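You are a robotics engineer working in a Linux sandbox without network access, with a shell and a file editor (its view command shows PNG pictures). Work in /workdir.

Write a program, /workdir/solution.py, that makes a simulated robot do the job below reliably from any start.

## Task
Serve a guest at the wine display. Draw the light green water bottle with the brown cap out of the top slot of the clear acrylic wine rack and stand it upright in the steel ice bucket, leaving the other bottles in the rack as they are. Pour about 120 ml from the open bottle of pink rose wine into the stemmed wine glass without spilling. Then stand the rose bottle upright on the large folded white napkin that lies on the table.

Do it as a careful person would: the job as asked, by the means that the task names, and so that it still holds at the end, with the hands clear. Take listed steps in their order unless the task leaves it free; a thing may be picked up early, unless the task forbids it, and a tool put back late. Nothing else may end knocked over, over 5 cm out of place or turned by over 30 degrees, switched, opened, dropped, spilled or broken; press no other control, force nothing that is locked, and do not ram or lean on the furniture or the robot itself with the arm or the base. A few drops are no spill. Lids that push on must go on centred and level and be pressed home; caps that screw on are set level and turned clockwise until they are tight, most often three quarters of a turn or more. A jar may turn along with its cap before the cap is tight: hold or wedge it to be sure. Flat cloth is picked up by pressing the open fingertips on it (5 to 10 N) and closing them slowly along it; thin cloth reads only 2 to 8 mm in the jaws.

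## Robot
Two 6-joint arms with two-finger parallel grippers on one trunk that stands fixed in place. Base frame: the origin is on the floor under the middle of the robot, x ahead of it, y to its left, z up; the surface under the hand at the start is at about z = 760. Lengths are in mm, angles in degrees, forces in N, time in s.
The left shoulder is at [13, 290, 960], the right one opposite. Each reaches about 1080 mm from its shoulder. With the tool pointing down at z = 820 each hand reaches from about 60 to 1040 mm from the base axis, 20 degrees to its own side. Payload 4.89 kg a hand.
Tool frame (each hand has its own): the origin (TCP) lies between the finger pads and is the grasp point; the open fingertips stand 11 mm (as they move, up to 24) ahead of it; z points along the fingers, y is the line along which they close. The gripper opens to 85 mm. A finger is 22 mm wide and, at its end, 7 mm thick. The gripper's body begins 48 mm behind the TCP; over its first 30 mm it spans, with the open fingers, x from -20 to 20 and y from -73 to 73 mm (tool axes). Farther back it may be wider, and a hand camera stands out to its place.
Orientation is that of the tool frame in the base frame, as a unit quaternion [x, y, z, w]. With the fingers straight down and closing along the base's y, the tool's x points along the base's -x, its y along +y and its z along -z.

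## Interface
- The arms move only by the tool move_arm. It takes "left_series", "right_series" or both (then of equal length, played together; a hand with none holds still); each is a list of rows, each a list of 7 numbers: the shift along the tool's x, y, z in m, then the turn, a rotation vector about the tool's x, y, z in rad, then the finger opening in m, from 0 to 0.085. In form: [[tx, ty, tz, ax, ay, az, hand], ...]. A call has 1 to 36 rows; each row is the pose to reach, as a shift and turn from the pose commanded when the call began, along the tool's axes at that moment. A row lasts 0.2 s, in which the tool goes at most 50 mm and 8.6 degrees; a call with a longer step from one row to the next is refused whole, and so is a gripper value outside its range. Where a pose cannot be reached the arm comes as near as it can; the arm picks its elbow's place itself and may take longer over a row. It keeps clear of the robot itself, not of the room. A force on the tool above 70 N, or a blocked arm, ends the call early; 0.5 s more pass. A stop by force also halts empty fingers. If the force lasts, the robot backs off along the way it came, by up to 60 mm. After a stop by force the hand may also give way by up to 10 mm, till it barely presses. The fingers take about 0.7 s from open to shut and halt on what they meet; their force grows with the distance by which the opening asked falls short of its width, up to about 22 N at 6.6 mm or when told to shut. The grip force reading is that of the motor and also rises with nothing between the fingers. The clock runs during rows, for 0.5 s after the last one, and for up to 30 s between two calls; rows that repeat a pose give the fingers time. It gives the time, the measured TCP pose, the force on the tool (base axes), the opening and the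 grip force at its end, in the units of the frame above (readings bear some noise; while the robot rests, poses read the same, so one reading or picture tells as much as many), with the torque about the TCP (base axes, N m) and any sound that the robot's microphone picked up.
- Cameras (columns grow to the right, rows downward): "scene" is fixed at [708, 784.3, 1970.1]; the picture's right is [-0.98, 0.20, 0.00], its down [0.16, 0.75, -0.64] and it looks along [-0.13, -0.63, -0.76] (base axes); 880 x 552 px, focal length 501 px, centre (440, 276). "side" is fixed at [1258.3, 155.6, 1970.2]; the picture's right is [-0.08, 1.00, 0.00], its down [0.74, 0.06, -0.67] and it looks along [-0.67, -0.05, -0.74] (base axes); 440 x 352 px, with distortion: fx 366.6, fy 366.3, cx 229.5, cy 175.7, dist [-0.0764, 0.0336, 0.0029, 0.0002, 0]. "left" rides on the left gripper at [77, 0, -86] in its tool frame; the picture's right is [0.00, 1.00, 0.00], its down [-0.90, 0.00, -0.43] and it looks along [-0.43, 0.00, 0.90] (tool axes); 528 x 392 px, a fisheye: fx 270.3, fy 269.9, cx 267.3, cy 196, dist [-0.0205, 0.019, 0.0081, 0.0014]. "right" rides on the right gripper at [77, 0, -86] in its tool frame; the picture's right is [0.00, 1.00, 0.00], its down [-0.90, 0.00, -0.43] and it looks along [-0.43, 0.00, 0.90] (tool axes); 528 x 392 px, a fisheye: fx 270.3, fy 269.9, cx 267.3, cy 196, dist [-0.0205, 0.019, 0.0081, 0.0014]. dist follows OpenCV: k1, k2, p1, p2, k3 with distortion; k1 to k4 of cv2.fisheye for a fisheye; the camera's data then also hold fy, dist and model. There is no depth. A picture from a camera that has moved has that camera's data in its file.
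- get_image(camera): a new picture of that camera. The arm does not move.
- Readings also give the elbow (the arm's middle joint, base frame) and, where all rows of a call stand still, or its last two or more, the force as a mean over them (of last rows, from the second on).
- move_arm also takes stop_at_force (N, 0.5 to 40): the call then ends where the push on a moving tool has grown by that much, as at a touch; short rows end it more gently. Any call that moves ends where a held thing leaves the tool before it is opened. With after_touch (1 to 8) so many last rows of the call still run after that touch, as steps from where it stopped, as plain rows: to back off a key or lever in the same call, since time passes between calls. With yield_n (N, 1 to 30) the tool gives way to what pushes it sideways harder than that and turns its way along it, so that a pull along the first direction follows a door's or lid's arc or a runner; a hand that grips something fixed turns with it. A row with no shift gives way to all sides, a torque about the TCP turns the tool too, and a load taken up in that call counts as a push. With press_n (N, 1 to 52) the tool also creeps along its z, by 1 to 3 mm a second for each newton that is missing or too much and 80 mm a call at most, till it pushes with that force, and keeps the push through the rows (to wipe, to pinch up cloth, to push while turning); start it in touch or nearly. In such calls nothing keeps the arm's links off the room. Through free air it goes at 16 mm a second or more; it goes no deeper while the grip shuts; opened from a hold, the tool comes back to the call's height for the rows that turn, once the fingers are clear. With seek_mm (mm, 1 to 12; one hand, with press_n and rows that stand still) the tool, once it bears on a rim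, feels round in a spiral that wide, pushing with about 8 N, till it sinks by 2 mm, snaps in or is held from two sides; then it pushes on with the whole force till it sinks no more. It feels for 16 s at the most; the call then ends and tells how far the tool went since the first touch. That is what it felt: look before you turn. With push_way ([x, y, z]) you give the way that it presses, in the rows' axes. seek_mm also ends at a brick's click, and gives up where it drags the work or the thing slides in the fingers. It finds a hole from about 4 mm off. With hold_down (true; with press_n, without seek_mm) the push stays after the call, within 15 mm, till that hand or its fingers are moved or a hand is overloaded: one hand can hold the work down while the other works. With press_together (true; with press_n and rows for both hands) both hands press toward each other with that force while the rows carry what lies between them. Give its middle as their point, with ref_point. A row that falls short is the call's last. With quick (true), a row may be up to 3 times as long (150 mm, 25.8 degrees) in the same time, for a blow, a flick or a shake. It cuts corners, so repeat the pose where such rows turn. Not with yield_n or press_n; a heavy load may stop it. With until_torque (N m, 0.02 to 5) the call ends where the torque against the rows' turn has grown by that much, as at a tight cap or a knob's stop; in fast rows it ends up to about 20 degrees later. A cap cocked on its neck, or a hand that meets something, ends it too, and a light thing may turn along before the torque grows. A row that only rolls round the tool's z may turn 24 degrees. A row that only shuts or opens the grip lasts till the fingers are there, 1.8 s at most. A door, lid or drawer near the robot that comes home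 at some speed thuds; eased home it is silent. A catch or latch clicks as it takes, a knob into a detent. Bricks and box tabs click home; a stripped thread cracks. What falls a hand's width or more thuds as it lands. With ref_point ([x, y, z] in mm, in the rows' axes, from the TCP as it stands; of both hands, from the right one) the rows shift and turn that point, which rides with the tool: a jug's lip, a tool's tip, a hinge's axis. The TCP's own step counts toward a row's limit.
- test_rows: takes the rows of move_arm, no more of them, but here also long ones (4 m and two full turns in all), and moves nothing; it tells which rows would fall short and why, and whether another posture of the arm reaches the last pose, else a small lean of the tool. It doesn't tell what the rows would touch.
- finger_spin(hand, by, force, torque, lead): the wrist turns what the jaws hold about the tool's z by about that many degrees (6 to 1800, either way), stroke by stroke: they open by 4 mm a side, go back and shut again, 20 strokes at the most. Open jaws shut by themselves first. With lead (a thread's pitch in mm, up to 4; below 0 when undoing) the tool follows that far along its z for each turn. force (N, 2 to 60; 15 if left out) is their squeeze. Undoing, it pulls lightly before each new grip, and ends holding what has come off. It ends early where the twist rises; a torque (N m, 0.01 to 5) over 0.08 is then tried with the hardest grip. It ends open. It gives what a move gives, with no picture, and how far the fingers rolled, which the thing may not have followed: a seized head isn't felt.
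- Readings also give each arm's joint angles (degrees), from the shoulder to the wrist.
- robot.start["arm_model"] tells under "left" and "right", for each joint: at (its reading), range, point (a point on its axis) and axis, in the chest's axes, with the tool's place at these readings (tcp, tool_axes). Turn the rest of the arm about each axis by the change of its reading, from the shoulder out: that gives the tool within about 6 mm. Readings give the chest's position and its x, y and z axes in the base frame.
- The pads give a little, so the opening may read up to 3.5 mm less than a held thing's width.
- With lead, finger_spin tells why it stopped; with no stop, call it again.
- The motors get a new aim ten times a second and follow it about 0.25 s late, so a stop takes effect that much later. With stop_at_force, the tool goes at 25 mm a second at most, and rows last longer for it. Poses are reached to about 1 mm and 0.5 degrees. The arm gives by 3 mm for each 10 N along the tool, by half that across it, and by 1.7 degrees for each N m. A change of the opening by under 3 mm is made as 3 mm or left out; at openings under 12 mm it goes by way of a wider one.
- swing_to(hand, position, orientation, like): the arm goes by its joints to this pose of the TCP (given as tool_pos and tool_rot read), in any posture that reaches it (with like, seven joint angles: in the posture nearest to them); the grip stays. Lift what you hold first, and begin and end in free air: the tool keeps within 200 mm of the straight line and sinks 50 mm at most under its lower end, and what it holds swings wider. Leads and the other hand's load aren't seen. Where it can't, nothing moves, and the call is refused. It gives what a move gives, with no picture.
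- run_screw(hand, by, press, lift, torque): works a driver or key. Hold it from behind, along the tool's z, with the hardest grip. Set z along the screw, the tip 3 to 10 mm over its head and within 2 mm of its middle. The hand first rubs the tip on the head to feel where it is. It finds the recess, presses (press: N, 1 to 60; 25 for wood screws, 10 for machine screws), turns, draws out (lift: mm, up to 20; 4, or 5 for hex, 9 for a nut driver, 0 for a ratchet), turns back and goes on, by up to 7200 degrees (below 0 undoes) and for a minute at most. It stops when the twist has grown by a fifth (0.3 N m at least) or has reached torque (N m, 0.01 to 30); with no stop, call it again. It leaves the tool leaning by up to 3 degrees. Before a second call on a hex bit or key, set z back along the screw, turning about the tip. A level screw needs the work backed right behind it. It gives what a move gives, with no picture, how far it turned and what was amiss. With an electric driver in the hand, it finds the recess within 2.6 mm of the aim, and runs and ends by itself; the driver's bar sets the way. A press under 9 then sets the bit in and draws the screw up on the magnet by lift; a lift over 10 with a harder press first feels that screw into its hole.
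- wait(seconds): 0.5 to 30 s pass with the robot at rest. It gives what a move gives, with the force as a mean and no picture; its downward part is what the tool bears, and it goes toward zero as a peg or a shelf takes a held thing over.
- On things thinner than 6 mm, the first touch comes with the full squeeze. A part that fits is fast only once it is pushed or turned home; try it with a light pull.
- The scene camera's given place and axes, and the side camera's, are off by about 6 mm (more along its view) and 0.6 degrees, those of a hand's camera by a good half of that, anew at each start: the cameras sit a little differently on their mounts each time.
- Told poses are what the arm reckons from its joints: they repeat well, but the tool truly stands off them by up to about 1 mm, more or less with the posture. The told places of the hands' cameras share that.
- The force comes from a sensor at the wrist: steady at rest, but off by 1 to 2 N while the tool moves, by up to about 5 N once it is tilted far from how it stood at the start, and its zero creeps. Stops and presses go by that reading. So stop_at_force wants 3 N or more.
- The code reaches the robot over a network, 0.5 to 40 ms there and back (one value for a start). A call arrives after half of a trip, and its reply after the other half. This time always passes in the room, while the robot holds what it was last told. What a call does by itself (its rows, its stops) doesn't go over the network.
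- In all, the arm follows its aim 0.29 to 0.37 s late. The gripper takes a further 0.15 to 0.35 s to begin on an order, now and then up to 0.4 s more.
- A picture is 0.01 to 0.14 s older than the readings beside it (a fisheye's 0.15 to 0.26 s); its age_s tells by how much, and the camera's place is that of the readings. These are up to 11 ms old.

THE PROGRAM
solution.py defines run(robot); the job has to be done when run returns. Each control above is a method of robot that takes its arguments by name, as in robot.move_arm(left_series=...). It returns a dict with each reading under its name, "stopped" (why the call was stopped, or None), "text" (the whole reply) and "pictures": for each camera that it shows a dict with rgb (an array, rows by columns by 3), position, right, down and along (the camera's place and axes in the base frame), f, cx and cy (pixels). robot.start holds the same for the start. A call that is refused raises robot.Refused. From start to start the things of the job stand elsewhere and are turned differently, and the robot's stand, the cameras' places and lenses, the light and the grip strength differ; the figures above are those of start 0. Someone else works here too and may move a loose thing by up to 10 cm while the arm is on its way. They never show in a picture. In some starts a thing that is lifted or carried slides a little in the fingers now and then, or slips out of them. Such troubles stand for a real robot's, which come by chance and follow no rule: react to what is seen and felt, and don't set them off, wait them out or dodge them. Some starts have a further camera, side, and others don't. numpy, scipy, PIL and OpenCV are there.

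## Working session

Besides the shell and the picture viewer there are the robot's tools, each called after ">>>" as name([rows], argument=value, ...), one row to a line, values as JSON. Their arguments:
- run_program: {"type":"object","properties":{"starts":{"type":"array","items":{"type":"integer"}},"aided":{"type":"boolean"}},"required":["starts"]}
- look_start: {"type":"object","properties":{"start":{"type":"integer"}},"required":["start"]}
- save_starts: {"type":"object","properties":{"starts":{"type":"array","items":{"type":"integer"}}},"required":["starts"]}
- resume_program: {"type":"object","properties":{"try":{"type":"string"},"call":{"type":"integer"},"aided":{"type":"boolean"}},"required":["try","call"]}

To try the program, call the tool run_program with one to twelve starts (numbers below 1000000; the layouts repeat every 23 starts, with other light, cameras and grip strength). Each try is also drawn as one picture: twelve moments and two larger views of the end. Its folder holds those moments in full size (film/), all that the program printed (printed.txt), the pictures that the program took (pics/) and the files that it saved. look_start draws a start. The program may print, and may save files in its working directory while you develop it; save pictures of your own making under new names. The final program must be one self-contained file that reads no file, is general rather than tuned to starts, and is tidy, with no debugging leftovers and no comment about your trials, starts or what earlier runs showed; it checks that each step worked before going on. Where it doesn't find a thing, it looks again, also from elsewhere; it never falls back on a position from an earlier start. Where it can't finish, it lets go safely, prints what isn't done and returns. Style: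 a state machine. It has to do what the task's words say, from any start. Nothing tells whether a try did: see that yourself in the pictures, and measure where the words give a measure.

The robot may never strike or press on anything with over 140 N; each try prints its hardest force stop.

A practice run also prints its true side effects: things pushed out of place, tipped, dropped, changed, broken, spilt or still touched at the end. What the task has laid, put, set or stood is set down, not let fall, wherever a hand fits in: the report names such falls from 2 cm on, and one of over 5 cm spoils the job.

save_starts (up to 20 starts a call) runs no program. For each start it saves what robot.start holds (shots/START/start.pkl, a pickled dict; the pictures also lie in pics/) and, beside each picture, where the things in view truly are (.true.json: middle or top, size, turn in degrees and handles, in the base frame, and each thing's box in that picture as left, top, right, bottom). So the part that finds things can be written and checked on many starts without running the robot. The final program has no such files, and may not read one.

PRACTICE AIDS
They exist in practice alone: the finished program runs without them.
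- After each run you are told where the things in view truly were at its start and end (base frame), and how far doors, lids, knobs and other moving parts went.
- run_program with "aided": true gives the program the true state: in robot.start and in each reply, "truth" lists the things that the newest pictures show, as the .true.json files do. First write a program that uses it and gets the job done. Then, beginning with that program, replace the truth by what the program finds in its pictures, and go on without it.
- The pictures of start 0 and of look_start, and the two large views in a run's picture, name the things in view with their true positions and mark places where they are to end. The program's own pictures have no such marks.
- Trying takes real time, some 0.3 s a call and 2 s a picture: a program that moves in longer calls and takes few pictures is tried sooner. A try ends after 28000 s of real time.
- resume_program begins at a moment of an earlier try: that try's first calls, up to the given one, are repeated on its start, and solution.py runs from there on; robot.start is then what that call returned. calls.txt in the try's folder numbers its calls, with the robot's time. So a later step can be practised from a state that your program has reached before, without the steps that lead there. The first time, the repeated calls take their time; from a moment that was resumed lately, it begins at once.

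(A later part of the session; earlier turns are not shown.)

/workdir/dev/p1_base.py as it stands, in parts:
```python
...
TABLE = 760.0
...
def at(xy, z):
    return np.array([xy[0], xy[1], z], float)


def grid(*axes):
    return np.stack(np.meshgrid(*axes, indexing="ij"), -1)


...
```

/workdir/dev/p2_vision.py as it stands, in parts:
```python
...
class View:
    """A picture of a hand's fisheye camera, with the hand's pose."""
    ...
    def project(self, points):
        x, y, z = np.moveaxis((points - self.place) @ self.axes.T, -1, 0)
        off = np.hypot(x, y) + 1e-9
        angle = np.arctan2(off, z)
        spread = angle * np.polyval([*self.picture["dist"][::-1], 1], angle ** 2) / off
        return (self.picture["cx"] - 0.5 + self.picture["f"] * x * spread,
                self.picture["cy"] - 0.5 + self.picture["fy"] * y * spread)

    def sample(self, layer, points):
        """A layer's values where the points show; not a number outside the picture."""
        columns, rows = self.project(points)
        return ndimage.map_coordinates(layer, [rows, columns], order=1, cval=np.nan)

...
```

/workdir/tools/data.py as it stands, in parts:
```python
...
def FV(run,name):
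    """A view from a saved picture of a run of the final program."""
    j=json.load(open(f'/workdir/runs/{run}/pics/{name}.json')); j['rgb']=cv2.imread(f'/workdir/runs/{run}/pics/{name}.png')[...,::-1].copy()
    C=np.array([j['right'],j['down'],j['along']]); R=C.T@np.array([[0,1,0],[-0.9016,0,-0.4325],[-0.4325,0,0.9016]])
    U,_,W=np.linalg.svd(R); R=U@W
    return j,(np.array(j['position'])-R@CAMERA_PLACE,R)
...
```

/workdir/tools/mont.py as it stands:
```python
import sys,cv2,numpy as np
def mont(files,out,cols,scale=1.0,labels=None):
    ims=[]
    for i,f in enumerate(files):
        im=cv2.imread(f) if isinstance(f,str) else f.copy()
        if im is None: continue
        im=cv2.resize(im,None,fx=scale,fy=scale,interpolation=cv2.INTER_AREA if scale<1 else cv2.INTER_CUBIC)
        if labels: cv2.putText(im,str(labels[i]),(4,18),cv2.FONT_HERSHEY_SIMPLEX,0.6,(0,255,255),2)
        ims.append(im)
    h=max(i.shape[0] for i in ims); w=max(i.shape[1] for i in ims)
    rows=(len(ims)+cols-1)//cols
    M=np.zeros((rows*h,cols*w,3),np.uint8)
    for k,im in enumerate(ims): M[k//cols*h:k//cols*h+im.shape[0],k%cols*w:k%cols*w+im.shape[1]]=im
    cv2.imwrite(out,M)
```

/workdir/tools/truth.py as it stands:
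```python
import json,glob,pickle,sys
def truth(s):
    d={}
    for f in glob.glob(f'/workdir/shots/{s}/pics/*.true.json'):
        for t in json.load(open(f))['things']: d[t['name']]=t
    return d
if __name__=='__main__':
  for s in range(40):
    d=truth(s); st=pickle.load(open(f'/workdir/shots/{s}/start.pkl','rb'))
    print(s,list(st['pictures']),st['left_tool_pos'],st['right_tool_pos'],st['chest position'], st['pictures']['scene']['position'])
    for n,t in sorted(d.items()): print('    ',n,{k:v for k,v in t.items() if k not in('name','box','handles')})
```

```bash
cd /workdir && sed -n 930,1367p solution.py
```

```text
        if not self.holds():
            raise Trouble(f"the {self.hold.name} bottle has slipped out of the jaws")

    def let_down(self):
        """Lets go of a bottle that has slipped. If the jaws have caught it, it is first lowered till it stands."""
        rig, hand = self.rig, self.hand
        rig.wait(1)
        if rig.width(hand) > 15 and not rig.feel_down(hand, TABLE + self.hold.foot, ROSE_HEIGHT - ROSE_GRIP):
            raise Trouble(f"the {self.hold.name} bottle did not come to stand")
        self.release()

    def withdraw(self, hand, distance=STANDOFF):
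        place, axes = self.rig.aim[hand]
        self.rig.move(hand, place - distance * axes[:, 2], step=15)

    # -------------------------------------------------------- looking round

    def survey(self):
        """Both hands look down on the table."""
        rig, views = self.rig, []
        for hand in HANDS:
            self.go(hand, (SURVEY * MIRROR[hand], DOWN), 0)
        for hand in HANDS:
            view = rig.look(hand)
            shift = find_camera_shift(View(view.picture, view.pose, np.zeros(3)))
            if shift is not None:
                rig.camera_shift[hand] = shift
            views.append(View(view.picture, view.pose, rig.camera_shift[hand]))
        missing = []
        for name in LOOKS:
            spot = find_anywhere(name, views, self.spots.get("bucket"))
            if spot is not None:
                self.spots[name] = spot
            elif name == "bucket" or self.done and name != "tumbler":
                missing.append(name)
        for name in missing:
            hand = "left" if name == "bucket" else "right"
            self.park(other(hand))
            self.search(name, hand, views)
        return self.reach_rose if self.done else self.find_water if self.racked else self.check_water

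    # -------------------------------------------------------- the water bottle

    def find_water(self):
        """The left hand finds the cap and lines up in front of it."""
        rig, self.hand = self.rig, "left"
        self.park("right")
        tip = None
        for aside in (-60, -200, 60):
            if tip is None:
                self.go("left", (np.array([470.0, aside, RACK_SLOT]), FACING), 90)
                tip = spot_cap(rig.look("left"))
        views = []
        for standoff in (110, 45):
            if tip is not None:
                rig.move("left", tip - standoff * AHEAD)
                views.append(rig.look("left"))
                tip = fit_cap(views, tip, (5, 2, 0))
        if tip is None:
            raise Trouble("the brown cap is not to be seen")
        self.cap = tip
        if self.rack is None:
            self.rack = tip
        return self.draw_water

    def draw_water(self):
        """The left hand draws the bottle by its cap till only the heel is left in the rack."""
        rig = self.rig
        if rig.slide("left", self.cap + CAP_GRIP * AHEAD, step=10, stop_at_force=6):
            raise Trouble("the hand met something before the cap")
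        self.take("left", BY_CAP)
        self.cap = at((self.rack[0] - DRAWN, self.cap[1]), RACK_SLOT)
        rig.move("left", self.cap + CAP_GRIP * AHEAD, step=10)
        return self.take_body

    def take_body(self):
        """The right hand takes the bottle where it balances, and the left hand lets go."""
        rig = self.rig
        self.check_hold()
        grip = self.cap + BODY_GRIP * AHEAD
        back = grip - 110 * SLANTED[:, 2]
        self.go("right", (back - 110 * AHEAD, SLANTED), 0)
        rig.move("right", back)
        if rig.slide("right", grip, step=10, stop_at_force=8):
            raise Trouble("the fingers met the water bottle")
        self.take("right", BY_BODY)
        self.withdraw("left", 90)
        return self.turn_water

    def turn_water(self):
        """The right hand brings the bottle out of the rack and upright."""
        rig = self.rig
        self.check_hold()
        self.park("left")
        if rig.aim["right"][0][0] > self.rack[0] - 50:
            rig.move("right", (self.rack[0] - 60, self.cap[1], RACK_SLOT), step=8)
            rig.move("right", (self.rack[0] - 170, self.cap[1], RACK_SLOT + 40), step=20)
        self.racked = False
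        rig.move("right", *HANDOVER, step=15)
        return self.hand_over

    def hand_over(self):
        """The left hand takes the upright bottle from above, and the right hand lets go."""
        rig, views = self.rig, []
        self.check_hold()
        tip = HANDOVER[0] + BODY_GRIP * UP
        self.go("left", (tip + 55 * UP, DOWN), 0)
        for above in (55, 25):
            rig.move("left", tip + above * UP)
            views.append(rig.look("left"))
            tip = fit_cap(views, tip, (3, 3, 4), -UP)
            if tip is None:
                raise Trouble("the cap is not to be seen from above")
        rig.move("left", at(tip, rig.aim["left"][0][2]))
        if rig.slide("left", tip - NECK_GRIP * UP, step=10, stop_at_force=6):
            raise Trouble("the hand met something before the neck")
        self.take("left", BY_NECK)
        self.withdraw("right", 80)
        return self.place_water

    def place_water(self):
        """Lowers the bottle into the bucket, looking at the bucket again on the way."""
        rig, hanging = self.rig, BY_NECK.foot
        self.check_hold()
        self.park("right")
        self.go("left", (at(self.spots["bucket"], TALLEST + hanging + 45), DOWN), 0)
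        for above in (0, 40):
            if above:
                rig.move("left", at(self.spots["bucket"], TABLE + BUCKET_HEIGHT + hanging + above))
            if not self.in_place("bucket", "left", 15, 0.7):
                rig.move("left", at(rig.aim["left"][0], TALLEST + hanging + 45))
                if not self.in_place("bucket", "left", 15, 0.7):
                    self.search("bucket", "right")
                    self.park("right")
                raise Trouble("the bucket is not where it was")
        self.check_hold()
        rig.move("left", at(self.spots["bucket"], rig.aim["left"][0][2]))
        if not rig.feel_down("left", TABLE + BUCKET_FLOOR + hanging):
            raise Trouble("the bottle did not come to stand on the bucket's floor")
        self.release()
        return self.check_water

    def check_water(self):
        """The cap has to show where that of an upright bottle in the bucket would be."""
        rig, tip = self.rig, at(self.spots["bucket"], TABLE + BUCKET_FLOOR + WATER_LENGTH)
        if rig.aim["left"][0][2] > TALLEST:
            self.park("right")
            self.go("left", (at(tip, CARRY_HEIGHT), DOWN), 0)
        for above in (60, 35, 100):
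            rig.move("left", at(rig.aim["left"][0], tip[2] + above))
            if fit_cap([rig.look("left")], tip, (6, 6, 0), -UP) is not None:
                rig.move("left", at(rig.aim["left"][0], CARRY_HEIGHT))
                self.done = 1
                return self.survey
        raise Trouble("the water bottle is not to be seen upright in the bucket")

    # -------------------------------------------------------- the rose bottle

    def choose_hand(self):
        """The hand that can take the rose bottle and do what is left with it, and the heading of its grip."""
        options = []
        for hand in ("right", "left"):
            grip = plan_side_grip(self.space(hand, ["rose"], PARKED), hand, self.spots["rose"])
            if grip:
                plans = [grip, plan_side_grip(self.space(hand, ["rose"], PARKED), hand, self.spots["napkin"])]
                if self.done < 2:
                    plans.append(plan_pour(self.space(hand, ["rose", "glass"], PARKED), hand, self.spots["glass"]))
                options.append((min(plan[0] if plan else -100 for plan in plans), hand, grip[1]))
                if options[-1][0] > 15:
                    break
        if not options:
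            raise Trouble("neither hand can get at the rose bottle")
        return max(options)[1:]

    def see_mouth(self, slack):
        """Whether the bottle's mouth shows within slack of its last place. Each height gives it another background."""
        rig, hand, last = self.rig, self.hand, self.spots["rose"]
        for above in (70, 110, 45):
            rig.move(hand, at(rig.aim[hand][0], TALLEST + above))
            spot = find_near("rose", rig.look(hand), last)
            if spot is not None:
                self.spots["rose"] = spot
                return apart(spot, last) <= slack
        return False

    def reach_rose(self):
        """Brings the open hand above the place from which it will close in on the bottle."""
        self.hand, self.angle = self.choose_hand()
        self.park(other(self.hand))
        self.go(self.hand, side_poses(self.spots["rose"], self.angle)[0], 90)
        if not self.see_mouth(12):
            raise Trouble("the rose bottle is not where it was")
        return self.grip_rose

    def grip_rose(self):
        rig, hand = self.rig, self.hand
        back = side_poses(self.spots["rose"], self.angle)[1][0]
        rig.move(hand, at(back, rig.aim[hand][0][2]))
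        if rig.slide(hand, back, step=10, stop_at_force=6):
            raise Trouble("the hand met something on its way down")
        views = [rig.look(hand)]
        foot = find_rose_foot(views[0], at(self.spots["rose"], TABLE))
        if foot is None or apart(foot, self.spots["rose"]) > 7.5:
            raise Trouble("the rose bottle is not in front of the hand")
        self.spots["rose"] = foot[:2]
        _, back, grip, _ = side_poses(foot, self.angle)
        rig.move(hand, back[0])
        if rig.slide(hand, grip[0], step=8, stop_at_force=5):
            raise Trouble("the fingers met the rose bottle")
        views.append(rig.look(hand))
        self.readings = [read_upright_wine(view, foot) for view in views]
        self.take(hand, ROSE_HOLD)
        self.foot = ROSE_GRIP
        return self.lift_rose

    def lift_rose(self):
        """Lifts the bottle gently. If it slips, it is set down again to be taken anew."""
        rig, hand = self.rig, self.hand
        stopped = rig.slide(hand, at(rig.aim[hand][0], CARRY_HEIGHT), step=10)
        if not stopped:
            self.follow_slide()
        if stopped or self.foot > ROSE_GRIP + 15:
            self.let_down()
            raise Trouble("the rose bottle has slipped in the jaws")
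        return self.carry_to_glass if self.done < 2 else self.carry_to_napkin

    def follow_slide(self):
        """Notes how far the rose bottle has slid in the jaws. Returns the picture that shows it."""
        self.check_hold()
        view = self.rig.look(self.hand)
        self.foot = find_held_foot(view, self.foot) or self.foot
        self.rig.load[self.hand] = rose_balls(self.foot)
        return view

    def carry_to_glass(self):
        """Takes the bottle to the glass; the other hand checks that the glass is still there."""
        hand, watcher = self.hand, other(self.hand)
        self.park(watcher)
        glass, shun = self.spots["glass"], []
        while True:
            plan = plan_pour(self.space(hand, ["glass"], PARKED), hand, glass, self.foot, self.angle, shun)
            if plan is None:
                self.set_aside("this hand has no room to pour")
            self.tipping, self.angle = plan[1], plan[1].angle
            self.go(hand, self.tipping.pose(0, self.foot), 90)
            if self.watch(watcher, at(glass, TABLE + GLASS_HEIGHT), self.tipping.path(hand, self.foot), ["glass"]):
                break
            shun.append(self.tipping)
        if not self.in_place("glass", watcher, 15):
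            self.search("glass", watcher)
            raise Trouble("the glass is not where it was")
        self.follow_slide()
        return self.pour

    def tilt(self, end, pace):
        start = slant(self.rig.aim[self.hand])
        tilts = np.linspace(start, end, 2 + int(abs(end - start) / pace))[1:]
        stopped = self.rig.follow(self.hand, [self.tipping.pose(tilt, self.foot) for tilt in tilts])
        if stopped:
            raise Trouble(f"the bottle was stopped while tilting: {stopped}")

    def read_wine(self, tilt, enough=10):
        """Tilts the bottle and reads the volume in it, if the wine's line shows."""
        self.tilt(tilt, 3)
        self.rig.wait(1)
        return read_tilted_wine(self.follow_slide(), self.foot, enough)

    def pour(self):
        """Measures what is in the bottle, lets the portion run out and checks that it has."""
        watcher = other(self.hand)
        self.tipping.glass = self.spots["glass"]
        self.rig.move(self.hand, *self.tipping.pose(0, self.foot))
        self.readings.append(self.read_wine(WATCHING_TILT))
        if not self.in_place("glass", watcher, 10, 0.7):
            raise Trouble("the glass is not under the lip")
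        left = self.read_wine(READING_TILT, 10 if self.full is None else 18)
        if self.full is None:
            self.readings.append(left)
            left = self.full = agreed(self.readings)
            if self.full is None:
                raise Trouble("the wine's level is not clear")
            self.rest = self.full - PORTION
        if left and left > self.rest + 30:
            self.let_run(left)
            left = self.read_wine(READING_TILT, 18)
        if left and self.full - left < PORTION - SHORTFALL:
            self.rest -= PORTION - (self.full - left)
            raise Trouble("too little wine has run out")
        self.tilt(WATCHING_TILT, 3)
        if not shows_wine(self.rig.look(watcher), self.spots["glass"]):
            raise Trouble("the wine is not to be seen in the glass")
        self.tilt(0, 3.5)
        self.done = 2
        return self.carry_to_napkin

    def let_run(self, left):
        """Tilts slowly, so that the wine runs gently, till the bottle can hold no more than the rest."""
        rig, brim, goal = self.rig, brim_tilt(left), brim_tilt(self.rest) + CLING
        self.tilt(brim - 1, 2)
        self.follow_slide()
        self.tilt(brim - 1, 2)      # takes the lip back over the glass if the bottle has slid
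        self.tilt(brim + 2, 0.4)
        self.tilt(max(goal - 0.3, brim + ONSET), 0.1)
        for tilt in goal + np.arange(-0.2, 0.7, 0.1):       # the loaded wrist falls a little short of its aim
            self.tilt(tilt, 1)
            if slant(rig.pose(self.hand)) > goal - 0.2:
                break
        rig.wait(8)

    def carry_to_napkin(self):
        """Takes the bottle above the napkin; the other hand checks that the napkin is still there."""
        hand, watcher = self.hand, other(self.hand)
        self.check_hold()
        self.park(watcher)
        plan = plan_side_grip(self.space(hand, beside=PARKED), hand, self.spots["napkin"], self.angle)
        if plan is None:
            self.set_aside("this hand has no room at the napkin")
        self.angle = plan[1]
        above, back, grip, lifted = side_poses(self.spots["napkin"], self.angle)
        busy = postures(hand, [lifted] + between(lifted, grip, 4) + between(back, above, 4), 90)
        self.go(hand, lifted, 90)
        if not self.watch(watcher, at(self.spots["napkin"], TABLE), busy):
            self.set_aside("the other hand has no place from which to see the napkin")
        if not self.in_place("napkin", watcher, 15):
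            if not self.in_place("napkin", watcher, 15):
                self.search("napkin", watcher)
            raise Trouble("the napkin is not where it was")
        self.follow_slide()
        return self.place_rose

    def napkin_moved(self):
        """Whether the napkin clearly shows elsewhere; the bottle may hide a part of it."""
        last = self.spots["napkin"]
        self.in_place("napkin", other(self.hand), 20, 1.25)
        return apart(self.spots["napkin"], last) > 20

    def place_rose(self):
        rig, hand = self.rig, self.hand
        standing = TABLE + NAPKIN_HEIGHT + self.foot
        rig.move(hand, at(self.spots["napkin"], CARRY_HEIGHT))
        rig.move(hand, at(self.spots["napkin"], standing + 60), step=25)
        if self.napkin_moved():
            raise Trouble("the napkin is not where it was")
        self.check_hold()
        if not rig.feel_down(hand, standing):
            raise Trouble("the bottle did not come to stand on the napkin")
        self.spots["rose"] = rig.aim[hand][0][:2]
        self.release()
        return self.check_rose

    def check_rose(self):
        rig, hand = self.rig, self.hand
        place, axes = rig.aim[hand]
        rig.move(hand, place - STANDOFF * axes[:, 2], step=15)
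        standing = self.see_mouth(20)
        rig.move(hand, at(rig.aim[hand][0], CARRY_HEIGHT))
        off = apart(self.spots["rose"], self.spots["napkin"])
        if not standing or self.napkin_moved() or off > NAPKIN_SIDE / 2 - ROSE_RADIUS:
            raise Trouble("the rose bottle does not stand on the napkin")
        self.done = 3
        return self.finish

    def finish(self):
        for hand in (other(self.hand), self.hand):
            self.park(hand)
        return None

    # -------------------------------------------------------- when something goes wrong

    def back_off(self):
        """Takes the hands into free air, with the rose bottle upright if it is held."""
        rig = self.rig
        if self.hold and not self.holds():
            self.let_down()
        for hand in HANDS:
            place = rig.aim[hand][0]
            hold = self.hold if hand == self.hand else None
            if hold is ROSE_HOLD and slant(rig.aim[hand]) > 5:
                self.tilt(0, 3.5)
            elif hold is ROSE_HOLD:
                rig.move(hand, at(place, max(place[2], CARRY_HEIGHT)))
            elif hold is BY_NECK:
                rig.move(hand, at(place, max(place[2], TALLEST + WATER_LENGTH + 10)))
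            elif hold is None:
                if place[2] < (1400 if self.done == 0 else TALLEST):
                    self.withdraw(hand, 70)
                rig.move(hand, at(rig.aim[hand][0], max(rig.aim[hand][0][2], CARRY_HEIGHT)))

    def recover(self):
        self.back_off()
        if self.hold is ROSE_HOLD:
            return self.carry_to_glass if self.done < 2 else self.carry_to_napkin
        for hold, state in ((BY_CAP, self.take_body), (BY_BODY, self.turn_water), (BY_NECK, self.place_water)):
            if self.hold is hold:
                return state
        return self.survey if self.done < 3 else None

    def put_down(self):
        """Stands the held bottle on a free spot near the table's front, where either hand may reach it."""
        rig, hand = self.rig, self.hand
        foot = self.foot if self.hold is ROSE_HOLD else self.hold.foot
        space = self.space(hand, low=True)
        for aside, before in itertools.product(sorted(range(-450, 451, 50), key=abs), (350, 280, 210)):
            spot = np.array([self.rack[0] - before, aside])
            if self.hold is BY_NECK:
                above, slope = (at(spot, TALLEST + foot + 45), DOWN), 0
            else:
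                plan = plan_side_grip(space, hand, spot)
                above, slope = plan and side_poses(spot, plan[1])[3], 90
            if above is None or posture(hand, above, slope) is None or space.distance(at(spot, TABLE + 130)) < 70:
                continue
            self.go(hand, above, slope)
            if rig.feel_down(hand, TABLE + foot):
                self.release()
                return
            rig.move(hand, above[0])
        raise Trouble("there is no safe place for the bottle")

    def set_aside(self, reason):
        """Puts the rose bottle down, so that the hand with more room can take it."""
        self.put_down()
        raise Trouble(reason)

    def give_up(self):
        """Leaves a held bottle where it is safe, and takes the hands clear."""
        self.back_off()
        if self.hold is BY_CAP:
            self.rig.move("left", self.rack + CAP_GRIP * AHEAD, step=10)
            self.release()
        elif self.hold:
            self.park(other(self.hand))
            self.put_down()
        self.back_off()
        return self.finish()


def run(robot):
    Job(robot).run()
```

>>> run_program(starts=[5026,5027,5028,5029,5030,5031,5032,5033,5034,5036,5043,5038], aided=false)

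```text
start 5026: the program ran to its end; ended at 239 s after 138 calls; force stops 0; side effects: none; picture: runs/025_start5026/film.png
truly, at the start (base frame, mm): mineral water bottle middle [796.0, 47.0, 1203.0], turned 90.0 degrees; wine bucket top [523.0, 177.0, 764.0], turned -126.0 degrees; rose wine bottle middle [233.0, 210.0, 908.0], turned -9.0 degrees; wine glass middle [504.0, -36.0, 862.0], turned 9.0 degrees; folded napkin middle [330.0, -195.0, 763.0], turned 82.0 degrees; screw cap middle [662.0, 47.0, 1202.0], turned 90.0 degrees
truly, at the end (base frame, mm): mineral water bottle middle [529.0, 172.0, 904.0], turned 133.0 degrees; rose wine bottle middle [326.0, -189.0, 915.0], turned -7.0 degrees; wine glass middle [504.0, -36.0, 862.0], turned 9.0 degrees; folded napkin middle [330.0, -195.0, 763.0], turned 82.0 degrees
truly, parts that move: ice bucket handle turns from 93 (shut) to -93 (open) degrees: 93 at the start, 93 to 93 on the way, 93 at the end
The guest is served.

start 5027: the program ran to its end; ended at 250 s after 148 calls; force stops 0; side effects: none; picture: runs/025_start5027/film.png
truly, at the start (base frame, mm): mineral water bottle middle [846.0, -3.0, 1203.0], turned 90.0 degrees; wine bucket top [433.0, 336.0, 764.0], turned 175.0 degrees; rose wine bottle middle [430.0, -97.0, 908.0], turned 149.0 degrees; wine glass middle [622.0, -89.0, 862.0], turned 131.0 degrees; folded napkin middle [318.0, -288.0, 763.0], turned 9.0 degrees
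truly, at the end (base frame, mm): mineral water bottle middle [437.0, 331.0, 904.0], turned 133.0 degrees; wine bucket top [433.0, 336.0, 764.0], turned 175.0 degrees; rose wine bottle middle [314.0, -284.0, 915.0], turned -96.0 degrees; wine glass middle [622.0, -89.0, 862.0], turned 131.0 degrees; folded napkin middle [318.0, -288.0, 763.0], turned 9.0 degrees
truly, parts that move: ice bucket handle turns from 93 (shut) to -93 (open) degrees: 93 at the start, 93 to 93 on the way, 93 at the end
The guest is served.

start 5028: the program ran to its end; ended at 249 s after 144 calls; force stops 0; side effects: none; picture: runs/025_start5028/film.png
truly, at the start (base frame, mm): mineral water bottle middle [846.0, 47.0, 1203.0], turned 90.0 degrees; wine bucket top [539.0, 274.0, 764.0], turned 173.0 degrees; rose wine bottle middle [361.0, 93.0, 908.0], turned 46.0 degrees; wine glass middle [520.0, 79.0, 862.0], turned -90.0 degrees; folded napkin middle [320.0, -167.0, 763.0], turned -172.0 degrees
truly, at the end (base frame, mm): mineral water bottle middle [538.0, 278.0, 904.0], turned 133.0 degrees; rose wine bottle middle [318.0, -163.0, 915.0], turned 65.0 degrees; wine glass middle [520.0, 79.0, 862.0], turned -90.0 degrees; folded napkin middle [320.0, -167.0, 763.0], turned -172.0 degrees
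truly, parts that move: ice bucket handle turns from 93 (shut) to -93 (open) degrees: 93 at the start, 93 to 93 on the way, 93 at the end
The guest is served.

start 5029: the program ran to its end; ended at 249 s after 137 calls; force stops 0; side effects: none; picture: runs/025_start5029/film.png
truly, at the start (base frame, mm): mineral water bottle middle [796.0, -3.0, 1203.0], turned 90.0 degrees; wine bucket top [417.0, 209.0, 764.0], turned -26.0 degrees; rose wine bottle middle [301.0, 27.0, 908.0], turned 86.0 degrees; wine glass middle [534.0, -106.0, 862.0], turned 102.0 degrees; folded napkin middle [306.0, -374.0, 763.0], turned -3.0 degrees; bottle opener middle [750.0, 325.0, 1247.0], turned -15.0 degrees; screw cap middle [653.0, 74.0, 1127.0], turned 90.0 degrees; screw cap middle [662.0, -3.0, 1202.0], turned 90.0 degrees; bottle stopper middle [735.0, 365.0, 1009.0], turned -102.0 degrees; wooden block sign middle [730.0, 530.0, 1265.0], turned -86.0 degrees; bottle stopper middle [730.0, 485.0, 1073.0], turned -80.0 degrees; ice bucket handle middle [390.0, 157.0, 927.0], turned to 93.0 degrees (shut 93.0, open -93.0); foil capsule middle [669.0, -79.0, 979.0], turned 90.0 degrees; foil capsule middle [684.0, -3.0, 1051.0], turned 90.0 degrees; white wine bottle middle [798.0, 74.0, 1128.0], turned 90.0 degrees; ice bucket middle [417.0, 209.0, 855.0], turned -26.0 degrees
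truly, at the end (base frame, mm): mineral water bottle middle [417.0, 208.0, 904.0], turned 132.0 degrees; rose wine bottle middle [304.0, -369.0, 915.0], turned 86.0 degrees; wine glass middle [534.0, -106.0, 862.0], turned 102.0 degrees; folded napkin middle [306.0, -374.0, 763.0], turned -3.0 degrees
truly, parts that move: ice bucket handle turns from 93 (shut) to -93 (open) degrees: 93 at the start, 93 to 93 on the way, 93 at the end
The guest is served.

start 5030: the program ran to its end; ended at 250 s after 147 calls; force stops 0; side effects: none; picture: runs/025_start5030/film.png
truly, at the start (base frame, mm): mineral water bottle middle [846.0, -3.0, 1203.0], turned 90.0 degrees; wine bucket top [383.0, 274.0, 764.0], turned 175.0 degrees; rose wine bottle middle [399.0, 58.0, 908.0], turned 102.0 degrees; wine glass middle [636.0, -3.0, 862.0], turned -2.0 degrees; folded napkin middle [359.0, -232.0, 763.0], turned 95.0 degrees; screw cap middle [712.0, -3.0, 1202.0], turned 90.0 degrees; foil capsule middle [719.0, -79.0, 979.0], turned 90.0 degrees; foil capsule middle [734.0, -3.0, 1051.0], turned 90.0 degrees; screw cap middle [703.0, 74.0, 1127.0], turned 90.0 degrees; cocktail napkin middle [901.0, -81.0, 1321.0], its own corners [[848.0, -31.0, 1319.0], [847.0, -33.0, 1320.0], [848.0, -34.0, 1320.0], [850.0, -32.0, 1321.0]], 26% lying open
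truly, at the end (base frame, mm): mineral water bottle middle [383.0, 272.0, 904.0], turned 133.0 degrees; rose wine bottle middle [359.0, -231.0, 915.0], turned 117.0 degrees; wine glass middle [636.0, -3.0, 862.0], turned -2.0 degrees; folded napkin middle [359.0, -232.0, 763.0], turned 95.0 degrees; screw cap middle [383.0, 272.0, 1038.0], turned 133.0 degrees
truly, parts that move: ice bucket handle turns from 93 (shut) to -93 (open) degrees: 93 at the start, 93 to 93 on the way, 93 at the end
The guest is served.

start 5031: the program ran to its end; ended at 248 s after 143 calls; force stops 0; side effects: none; picture: runs/025_start5031/film.png
truly, at the start (base frame, mm): mineral water bottle middle [846.0, -3.0, 1203.0], turned 90.0 degrees; wine bucket top [381.0, 223.0, 764.0], turned -36.0 degrees; rose wine bottle middle [579.0, 81.0, 908.0], turned 142.0 degrees; wine glass middle [587.0, -119.0, 862.0], turned 169.0 degrees; folded napkin middle [376.0, -297.0, 763.0], turned -69.0 degrees; bottle opener middle [800.0, 325.0, 1247.0], turned -15.0 degrees; screw cap middle [703.0, 74.0, 1127.0], turned 90.0 degrees; screw cap middle [712.0, -3.0, 1202.0], turned 90.0 degrees; bottle stopper middle [785.0, 365.0, 1009.0], turned -102.0 degrees; ice bucket handle middle [346.0, 176.0, 927.0], turned to 93.0 degrees (shut 93.0, open -93.0); wooden block sign middle [780.0, 530.0, 1265.0], turned -86.0 degrees; bottle stopper middle [780.0, 485.0, 1073.0], turned -80.0 degrees; foil capsule middle [719.0, -79.0, 979.0], turned 90.0 degrees; foil capsule middle [734.0, -3.0, 1051.0], turned 90.0 degrees; ice bucket middle [381.0, 223.0, 855.0], turned -36.0 degrees; white wine bottle middle [848.0, 74.0, 1128.0], turned 90.0 degrees
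truly, at the end (base frame, mm): mineral water bottle middle [384.0, 218.0, 904.0], turned 132.0 degrees; rose wine bottle middle [371.0, -294.0, 915.0], turned -167.0 degrees; wine glass middle [587.0, -119.0, 862.0], turned 169.0 degrees; folded napkin middle [376.0, -297.0, 763.0], turned -69.0 degrees
truly, parts that move: ice bucket handle turns from 93 (shut) to -93 (open) degrees: 93 at the start, 93 to 93 on the way, 93 at the end
The guest is served.

start 5032: the program ran to its end; ended at 248 s after 141 calls; force stops 0; side effects: none; picture: runs/025_start5032/film.png
truly, at the start (base frame, mm): mineral water bottle middle [846.0, -103.0, 1203.0], turned 90.0 degrees; wine bucket top [429.0, 200.0, 764.0], turned -12.0 degrees; rose wine bottle middle [368.0, -13.0, 908.0], turned 59.0 degrees; wine glass middle [578.0, -239.0, 862.0], turned 16.0 degrees; folded napkin middle [392.0, -331.0, 763.0], turned 43.0 degrees
truly, at the end (base frame, mm): mineral water bottle middle [440.0, 189.0, 904.0], turned 128.0 degrees; rose wine bottle middle [386.0, -329.0, 915.0], turned 78.0 degrees; wine glass middle [578.0, -239.0, 862.0], turned 16.0 degrees; folded napkin middle [392.0, -331.0, 763.0], turned 43.0 degrees
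truly, parts that move: ice bucket handle turns from 93 (shut) to -93 (open) degrees: 93 at the start, 93 to 93 on the way, 93 at the end
The guest is served.

start 5033: the program ran to its end; ended at 336 s after 205 calls; force stops 0; side effects: none; picture: runs/025_start5033/film.png
truly, at the start (base frame, mm): mineral water bottle middle [796.0, -3.0, 1203.0], turned 90.0 degrees; wine bucket top [435.0, 59.0, 764.0], turned 74.0 degrees; rose wine bottle middle [274.0, 46.0, 908.0], turned 98.0 degrees; wine glass middle [323.0, -127.0, 862.0], turned 89.0 degrees; folded napkin middle [306.0, -421.0, 763.0], turned 122.0 degrees; bottle opener middle [750.0, 325.0, 1247.0], turned -15.0 degrees; screw cap middle [653.0, 73.0, 1127.0], turned 90.0 degrees; screw cap middle [662.0, -3.0, 1202.0], turned 90.0 degrees; bottle stopper middle [735.0, 365.0, 1009.0], turned -102.0 degrees; wooden block sign middle [730.0, 530.0, 1265.0], turned -86.0 degrees; bottle stopper middle [730.0, 485.0, 1073.0], turned -80.0 degrees; foil capsule middle [684.0, -3.0, 1051.0], turned 90.0 degrees; ice bucket handle middle [491.0, 42.0, 927.0], turned to 93.0 degrees (shut 93.0, open -93.0); white wine bottle middle [798.0, 73.0, 1128.0], turned 90.0 degrees; cocktail book middle [920.0, 385.0, 1248.0], turned -93.0 degrees; cocktail book middle [920.0, 385.0, 1272.0], turned -90.0 degrees
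truly, at the end (base frame, mm): mineral water bottle middle [436.0, 55.0, 904.0], turned 131.0 degrees; rose wine bottle middle [448.0, -98.0, 908.0], turned -162.0 degrees; wine glass middle [323.0, -127.0, 862.0], turned 89.0 degrees; folded napkin middle [306.0, -421.0, 763.0], turned 122.0 degrees
truly, parts that move: ice bucket handle turns from 93 (shut) to -93 (open) degrees: 93 at the start, 93 to 93 on the way, 93 at the end
pour: the wine is not to be seen in the glass
pour: the wine is not to be seen in the glass
pour: the wine is not to be seen in the glass
pour: the wine is not to be seen in the glass
pour: the wine is not to be seen in the glass
Not done: the wine is poured; the rose bottle stands on the napkin

start 5034: the program ran to its end; ended at 244 s after 145 calls; force stops 0; side effects: none; picture: runs/025_start5034/film.png
truly, at the start (base frame, mm): mineral water bottle middle [846.0, -3.0, 1203.0], turned 90.0 degrees; wine bucket top [540.0, 205.0, 764.0], turned -81.0 degrees; rose wine bottle middle [302.0, 92.0, 908.0], turned -166.0 degrees; wine glass middle [517.0, -92.0, 862.0], turned -110.0 degrees; folded napkin middle [374.0, -424.0, 763.0], turned 166.0 degrees
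truly, at the end (base frame, mm): mineral water bottle middle [537.0, 200.0, 904.0], turned 132.0 degrees; wine bucket top [540.0, 205.0, 764.0], turned -81.0 degrees; rose wine bottle middle [373.0, -422.0, 915.0], turned -171.0 degrees; wine glass middle [517.0, -92.0, 862.0], turned -110.0 degrees; folded napkin middle [374.0, -424.0, 763.0], turned 166.0 degrees
truly, parts that move: ice bucket handle turns from 93 (shut) to -93 (open) degrees: 93 at the start, 93 to 93 on the way, 93 at the end
The guest is served.

start 5036: the program ran to its end; ended at 237 s after 138 calls; force stops 0; side effects: none; picture: runs/025_start5036/film.png
truly, at the start (base frame, mm): mineral water bottle middle [846.0, -3.0, 1203.0], turned 90.0 degrees; wine bucket top [486.0, 233.0, 764.0], turned 3.0 degrees; rose wine bottle middle [317.0, -9.0, 908.0], turned -5.0 degrees; wine glass middle [593.0, -38.0, 862.0], turned 54.0 degrees; folded napkin middle [339.0, -278.0, 763.0], turned -117.0 degrees
truly, at the end (base frame, mm): mineral water bottle middle [485.0, 232.0, 904.0], turned 134.0 degrees; rose wine bottle middle [334.0, -273.0, 915.0], turned -30.0 degrees; wine glass middle [593.0, -38.0, 862.0], turned 54.0 degrees; folded napkin middle [339.0, -278.0, 763.0], turned -117.0 degrees
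truly, parts that move: ice bucket handle turns from 93 (shut) to -93 (open) degrees: 93 at the start, 93 to 93 on the way, 93 at the end
The guest is served.

start 5043: the program ran to its end; ended at 241 s after 142 calls; force stops 0; side effects: none; picture: runs/025_start5043/film.png
truly, at the start (base frame, mm): mineral water bottle middle [896.0, -53.0, 1203.0], turned 90.0 degrees; wine bucket top [426.0, 37.0, 764.0], turned 169.0 degrees; rose wine bottle middle [606.0, 3.0, 908.0], turned 33.0 degrees; wine glass middle [601.0, -134.0, 862.0], turned 2.0 degrees; folded napkin middle [387.0, -232.0, 763.0], turned 30.0 degrees; bottle opener middle [850.0, 275.0, 1247.0], turned -15.0 degrees; ice bucket handle middle [438.0, 95.0, 927.0], turned to 93.0 degrees (shut 93.0, open -93.0); screw cap middle [753.0, 23.0, 1127.0], turned 90.0 degrees; wooden block sign middle [830.0, 480.0, 1265.0], turned -86.0 degrees; bottle stopper middle [830.0, 435.0, 1073.0], turned -80.0 degrees; bottle stopper middle [835.0, 315.0, 1009.0], turned -102.0 degrees; screw cap middle [762.0, -53.0, 1202.0], turned 90.0 degrees
truly, at the end (base frame, mm): mineral water bottle middle [429.0, 39.0, 904.0], turned 132.0 degrees; rose wine bottle middle [391.0, -239.0, 915.0], turned 110.0 degrees; wine glass middle [601.0, -134.0, 862.0], turned 2.0 degrees; folded napkin middle [387.0, -232.0, 763.0], turned 30.0 degrees
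truly, parts that move: ice bucket handle turns from 93 (shut) to -93 (open) degrees: 93 at the start, 93 to 93 on the way, 93 at the end
The guest is served.

start 5038: the program ran to its end; ended at 234 s after 142 calls; force stops 0; side effects: none; picture: runs/025_start5038/film.png
truly, at the start (base frame, mm): mineral water bottle middle [846.0, 47.0, 1203.0], turned 90.0 degrees; wine bucket top [504.0, 252.0, 764.0], turned -84.0 degrees; rose wine bottle middle [418.0, 19.0, 908.0], turned 107.0 degrees; wine glass middle [574.0, 58.0, 862.0], turned -25.0 degrees; folded napkin middle [372.0, -360.0, 763.0], turned 155.0 degrees; screw cap middle [712.0, 47.0, 1202.0], turned 90.0 degrees
truly, at the end (base frame, mm): mineral water bottle middle [503.0, 247.0, 904.0], turned 132.0 degrees; rose wine bottle middle [374.0, -359.0, 915.0], turned 121.0 degrees; wine glass middle [574.0, 58.0, 862.0], turned -25.0 degrees; folded napkin middle [372.0, -360.0, 763.0], turned 155.0 degrees
truly, parts that move: ice bucket handle turns from 93 (shut) to -93 (open) degrees: 93 at the start, 93 to 93 on the way, 93 at the end
The guest is served.
```

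View /workdir/runs/025_start5033/film.png

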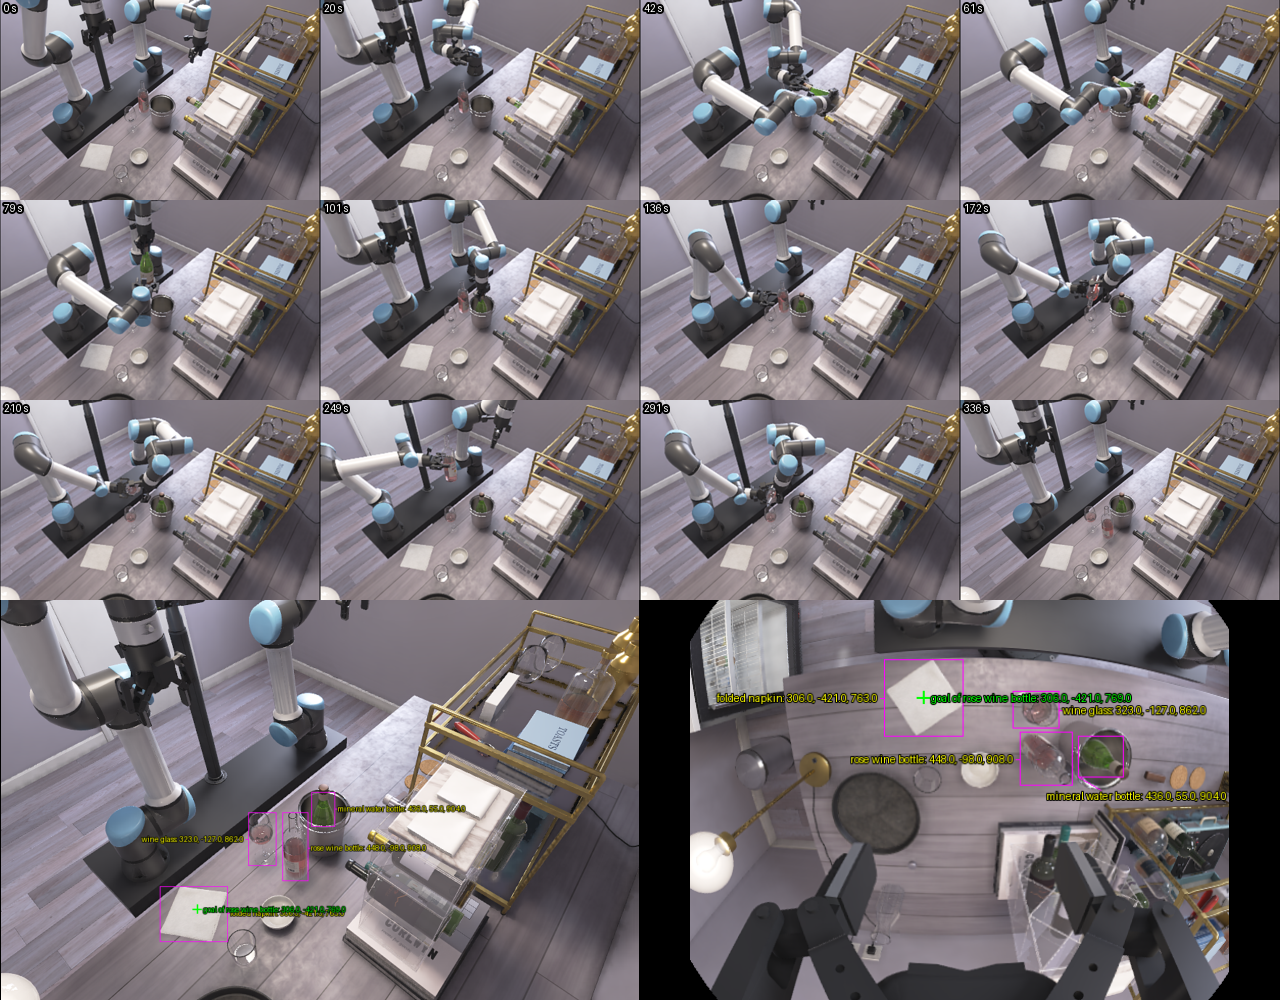

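```bash
cd /workdir && ls runs/025_start5033 runs/025_start5033/pics | head -100; cat tools/data.py; cat tools/amount.py; python3 tools/amount.py 025
```

```text
runs/025_start5033:
calls.txt
film
film.png
pics
printed.txt
solution.py

runs/025_start5033/pics:
000_left.json
000_left.png
000_right.json
000_right.png
000_scene.json
000_scene.png
000_side.json
000_side.png
003_left.json
003_left.png
004_right.json
004_right.png
018_left.json
018_left.png
020_left.json
020_left.png
022_left.json
022_left.png
052_left.json
052_left.png
054_left.json
054_left.png
065_left.json
065_left.png
068_left.json
068_left.png
077_left.json
077_left.png
082_left.json
082_left.png
083_right.json
083_right.png
094_right.json
094_right.png
098_right.json
098_right.png
101_right.json
101_right.png
105_right.json
105_right.png
110_left.json
110_left.png
111_right.json
111_right.png
116_right.json
116_right.png
117_left.json
117_left.png
120_right.json
120_right.png
122_right.json
122_right.png
132_right.json
132_right.png
134_left.json
134_left.png
143_left.json
143_left.png
144_right.json
144_right.png
149_right.json
149_right.png
150_left.json
150_left.png
153_right.json
153_right.png
155_left.json
155_left.png
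164_left.json
164_left.png
165_right.json
165_right.png
170_right.json
170_right.png
171_left.json
171_left.png
174_right.json
174_right.png
176_left.json
176_left.png
185_left.json
185_left.png
186_right.json
186_right.png
191_right.json
191_right.png
192_left.json
192_left.png
195_right.json
195_right.png
197_left.json
import sys,pickle,time; sys.path.insert(0,'/workdir/tools')
from truth import truth
from mont import mont
for f in ('p1_base','p2_vision','p3_plan'): exec(open(f'/workdir/dev/{f}.py').read())
DEBUG=[]
def log(*a): DEBUG.append(a)
np.set_printoptions(precision=1,suppress=True,linewidth=200)
RUN8=(0,1,2,3,4,5,7,8,9,11); STARTS=[s for s in range(40) if s!=21]
def shots(s): return pickle.load(open(f'/workdir/runs/008_start{s}/shots.pkl','rb'))
def start(s):
    st=pickle.load(open(f'/workdir/shots/{s}/start.pkl','rb'))
    T={n:np.array(t.get('centre') or t.get('top')) for n,t in truth(s).items() if t.get('centre') or t.get('top')}
    return {h:(st['pictures'][h],(np.array(st[h+'_tool_pos']),Rotation.from_quat(st[h+'_tool_rot']).as_matrix()),T) for h in HANDS}
def V(sh,shift=np.zeros(3)): return View(sh[0],sh[1],shift)
import re,glob
def shift_of(run,hand):
    l=[x for x in open(f'/workdir/runs/{run}/log.txt') if x.startswith('shift '+hand)]
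    return np.array([float(v) for v in l[-1].split('[')[1].split(']')[0].split()])
def PV(run,n):
    sh=pickle.load(open(f'/workdir/runs/{run}/p{n:03d}.pkl','rb'))
    hand=[x.split()[2] for x in open(f'/workdir/runs/{run}/log.txt') if x.startswith(f'  pic {n} ')][0]
    v=View(sh[0],sh[1],shift_of(run,hand)); v.T=sh[2]; v.hand=hand; v.n=n; v.run=run; return v
def pics(run):
    out=[];st=None
    for x in open(f'/workdir/runs/{run}/log.txt'):
        if x.startswith('STATE'): st=x.split()[1]
        if x.startswith('  pic'): out.append((st,int(x.split()[1]),x.split()[2]))
    return out
import json,os
def FV(run,name):
    """A view from a saved picture of a run of the final program."""
    j=json.load(open(f'/workdir/runs/{run}/pics/{name}.json')); j['rgb']=cv2.imread(f'/workdir/runs/{run}/pics/{name}.png')[...,::-1].copy()
    C=np.array([j['right'],j['down'],j['along']]); R=C.T@np.array([[0,1,0],[-0.9016,0,-0.4325],[-0.4325,0,0.9016]])
    U,_,W=np.linalg.svd(R); R=U@W
    return j,(np.array(j['position'])-R@CAMERA_PLACE,R)
def names(run): return [os.path.basename(f)[:-4] for f in sorted(glob.glob(f'/workdir/runs/{run}/pics/*.png')) if not os.path.basename(f).startswith('000')]
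"""The poured amount of tries of the final program, from the wine's level in the upright bottle before and after."""
exec(open('/workdir/tools/data.py').read())
SCALE=121.6/110.5     # true ml of the spill runs against the level-difference readings of the same pour
def level(v,foot,lo,hi):
    L=np.arange(lo,hi,0.25); m=ndimage.gaussian_filter1d(level_match(v,foot[None],L),1.5); return L[np.argmax(m)],m.max()
out=[]
for d in sorted(glob.glob(f'/workdir/runs/{sys.argv[1]}_start*')):
    run=os.path.basename(d); N=names(run); F={n:FV(run,n) for n in N}
    tilted=[n for n in N if abs(F[n][1][1][2,2])<0.1 and slant(F[n][1])>60]
    if not tilted: print(run,'no pour'); continue
    hand=tilted[-1][4:]; H=[n for n in N if n.endswith(hand)]
    sh=[find_camera_shift(View(*F[n],np.zeros(3))) for n in H if abs(F[n][1][0][2]-1420)<4][0]
    up=[n for n in H if slant(F[n][1])<4]; V=lambda n: View(*F[n],sh)
    g=[n for n in up if abs(F[n][1][0][2]-885)<4 and n<tilted[0]][-2:]; foot=at(F[g[1]][1][0],TABLE)
    b=[level(V(n),foot,120,218) for n in g]; l0=np.mean([x for x,m in b if m>0.3])
    n=[n for n in up if abs(F[n][1][0][2]-1225)<6 and n>tilted[-1]][0]; v=V(n); f=find_held_foot(v,130) or 125
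    l1,m=level(v,v.pose[0]-f*v.pose[1][:,0],l0-75,l0-5)
    ml=(wine_volume(l0)-wine_volume(l1))*SCALE; out.append(ml)
    print(run[4:],hand,'level %.1f -> %.1f (match %.2f, foot %.1f)'%(l0,l1,m,f),'%.0f ml'%ml,open(d+'/printed.txt').read().strip().split('\n')[:-1] if os.path.exists(d+'/printed.txt') else '')
print('mean %.0f sd %.0f'%(np.mean(out),np.std(out)))
start5026 right level 173.6 -> 144.6 (match 0.63, foot 137.0) 113 ml []
start5027 right level 188.6 -> 158.4 (match 0.74, foot 123.0) 116 ml []
start5028 right level 180.9 -> 144.6 (match 0.40, foot 123.0) 140 ml []
start5029 right level 199.0 -> 169.0 (match 0.79, foot 130.5) 113 ml []
start5030 right level 195.9 -> 162.1 (match 0.53, foot 124.5) 127 ml []
start5031 right level 192.9 -> 164.6 (match 0.75, foot 124.0) 108 ml []
start5032 right level 192.2 -> 157.5 (match 0.70, foot 124.5) 135 ml []Traceback (most recent call last):
  File "/workdir/tools/amount.py", line 16, in <module>
    n=[n for n in up if abs(F[n][1][0][2]-1225)<6 and n>tilted[-1]][0]; v=V(n); f=find_held_foot(v,130) or 125
      ~~~~~~~~~~~~~~~~~~~~~~~~~~~~~~~~~~~~~~~~~~~~~~~~~~~~~~~~~~~~~^^^
IndexError: list index out of range
```

```bash
cd /workdir && cat > /tmp/a.py <<'E'
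exec(open('/workdir/tools/data.py').read())
run='025_start5033'
ims=[]
for n in ['110_left','117_left','134_left','155_left']:
    j,p=FV(run,n); v=View(j,p,np.zeros(3)); g=np.array([323.,-127.])
    bowl = at(g, TABLE + 122) + grid(*[np.arange(-12, 13, 4.0)] * 2, [0.0]).reshape(-1, 3)
    print(n,v.place,np.nanmedian(v.sample(v.red,bowl)), np.median(v.red))
    c,r=v.project(bowl); im=cv2.resize(j['rgb'][...,::-1],None,fx=3,fy=3,interpolation=cv2.INTER_CUBIC)
    for x,y in zip(c,r): cv2.circle(im,(int(3*x+1),int(3*y+1)),1,(0,255,0),-1)
    x,y=int(3*c.mean()),int(3*r.mean()); im=cv2.copyMakeBorder(im,300,300,300,300,0)[y+50:y+550,x+50:x+550]; ims.append(im)
cv2.imwrite('/workdir/v/w5033.png',np.vstack([np.hstack(ims[:2]),np.hstack(ims[2:])]))
E
python3 /tmp/a.py
```

```text
110_left [ 429.  -164.7 1276.3] -0.032876596 0.0
117_left [ 429.  -164.7 1276.4] -0.031708505 0.0
134_left [ 428.9 -164.7 1276.4] -0.029852962 0.0
155_left [ 428.4 -167.1 1276.5] -0.027757209 0.0
```

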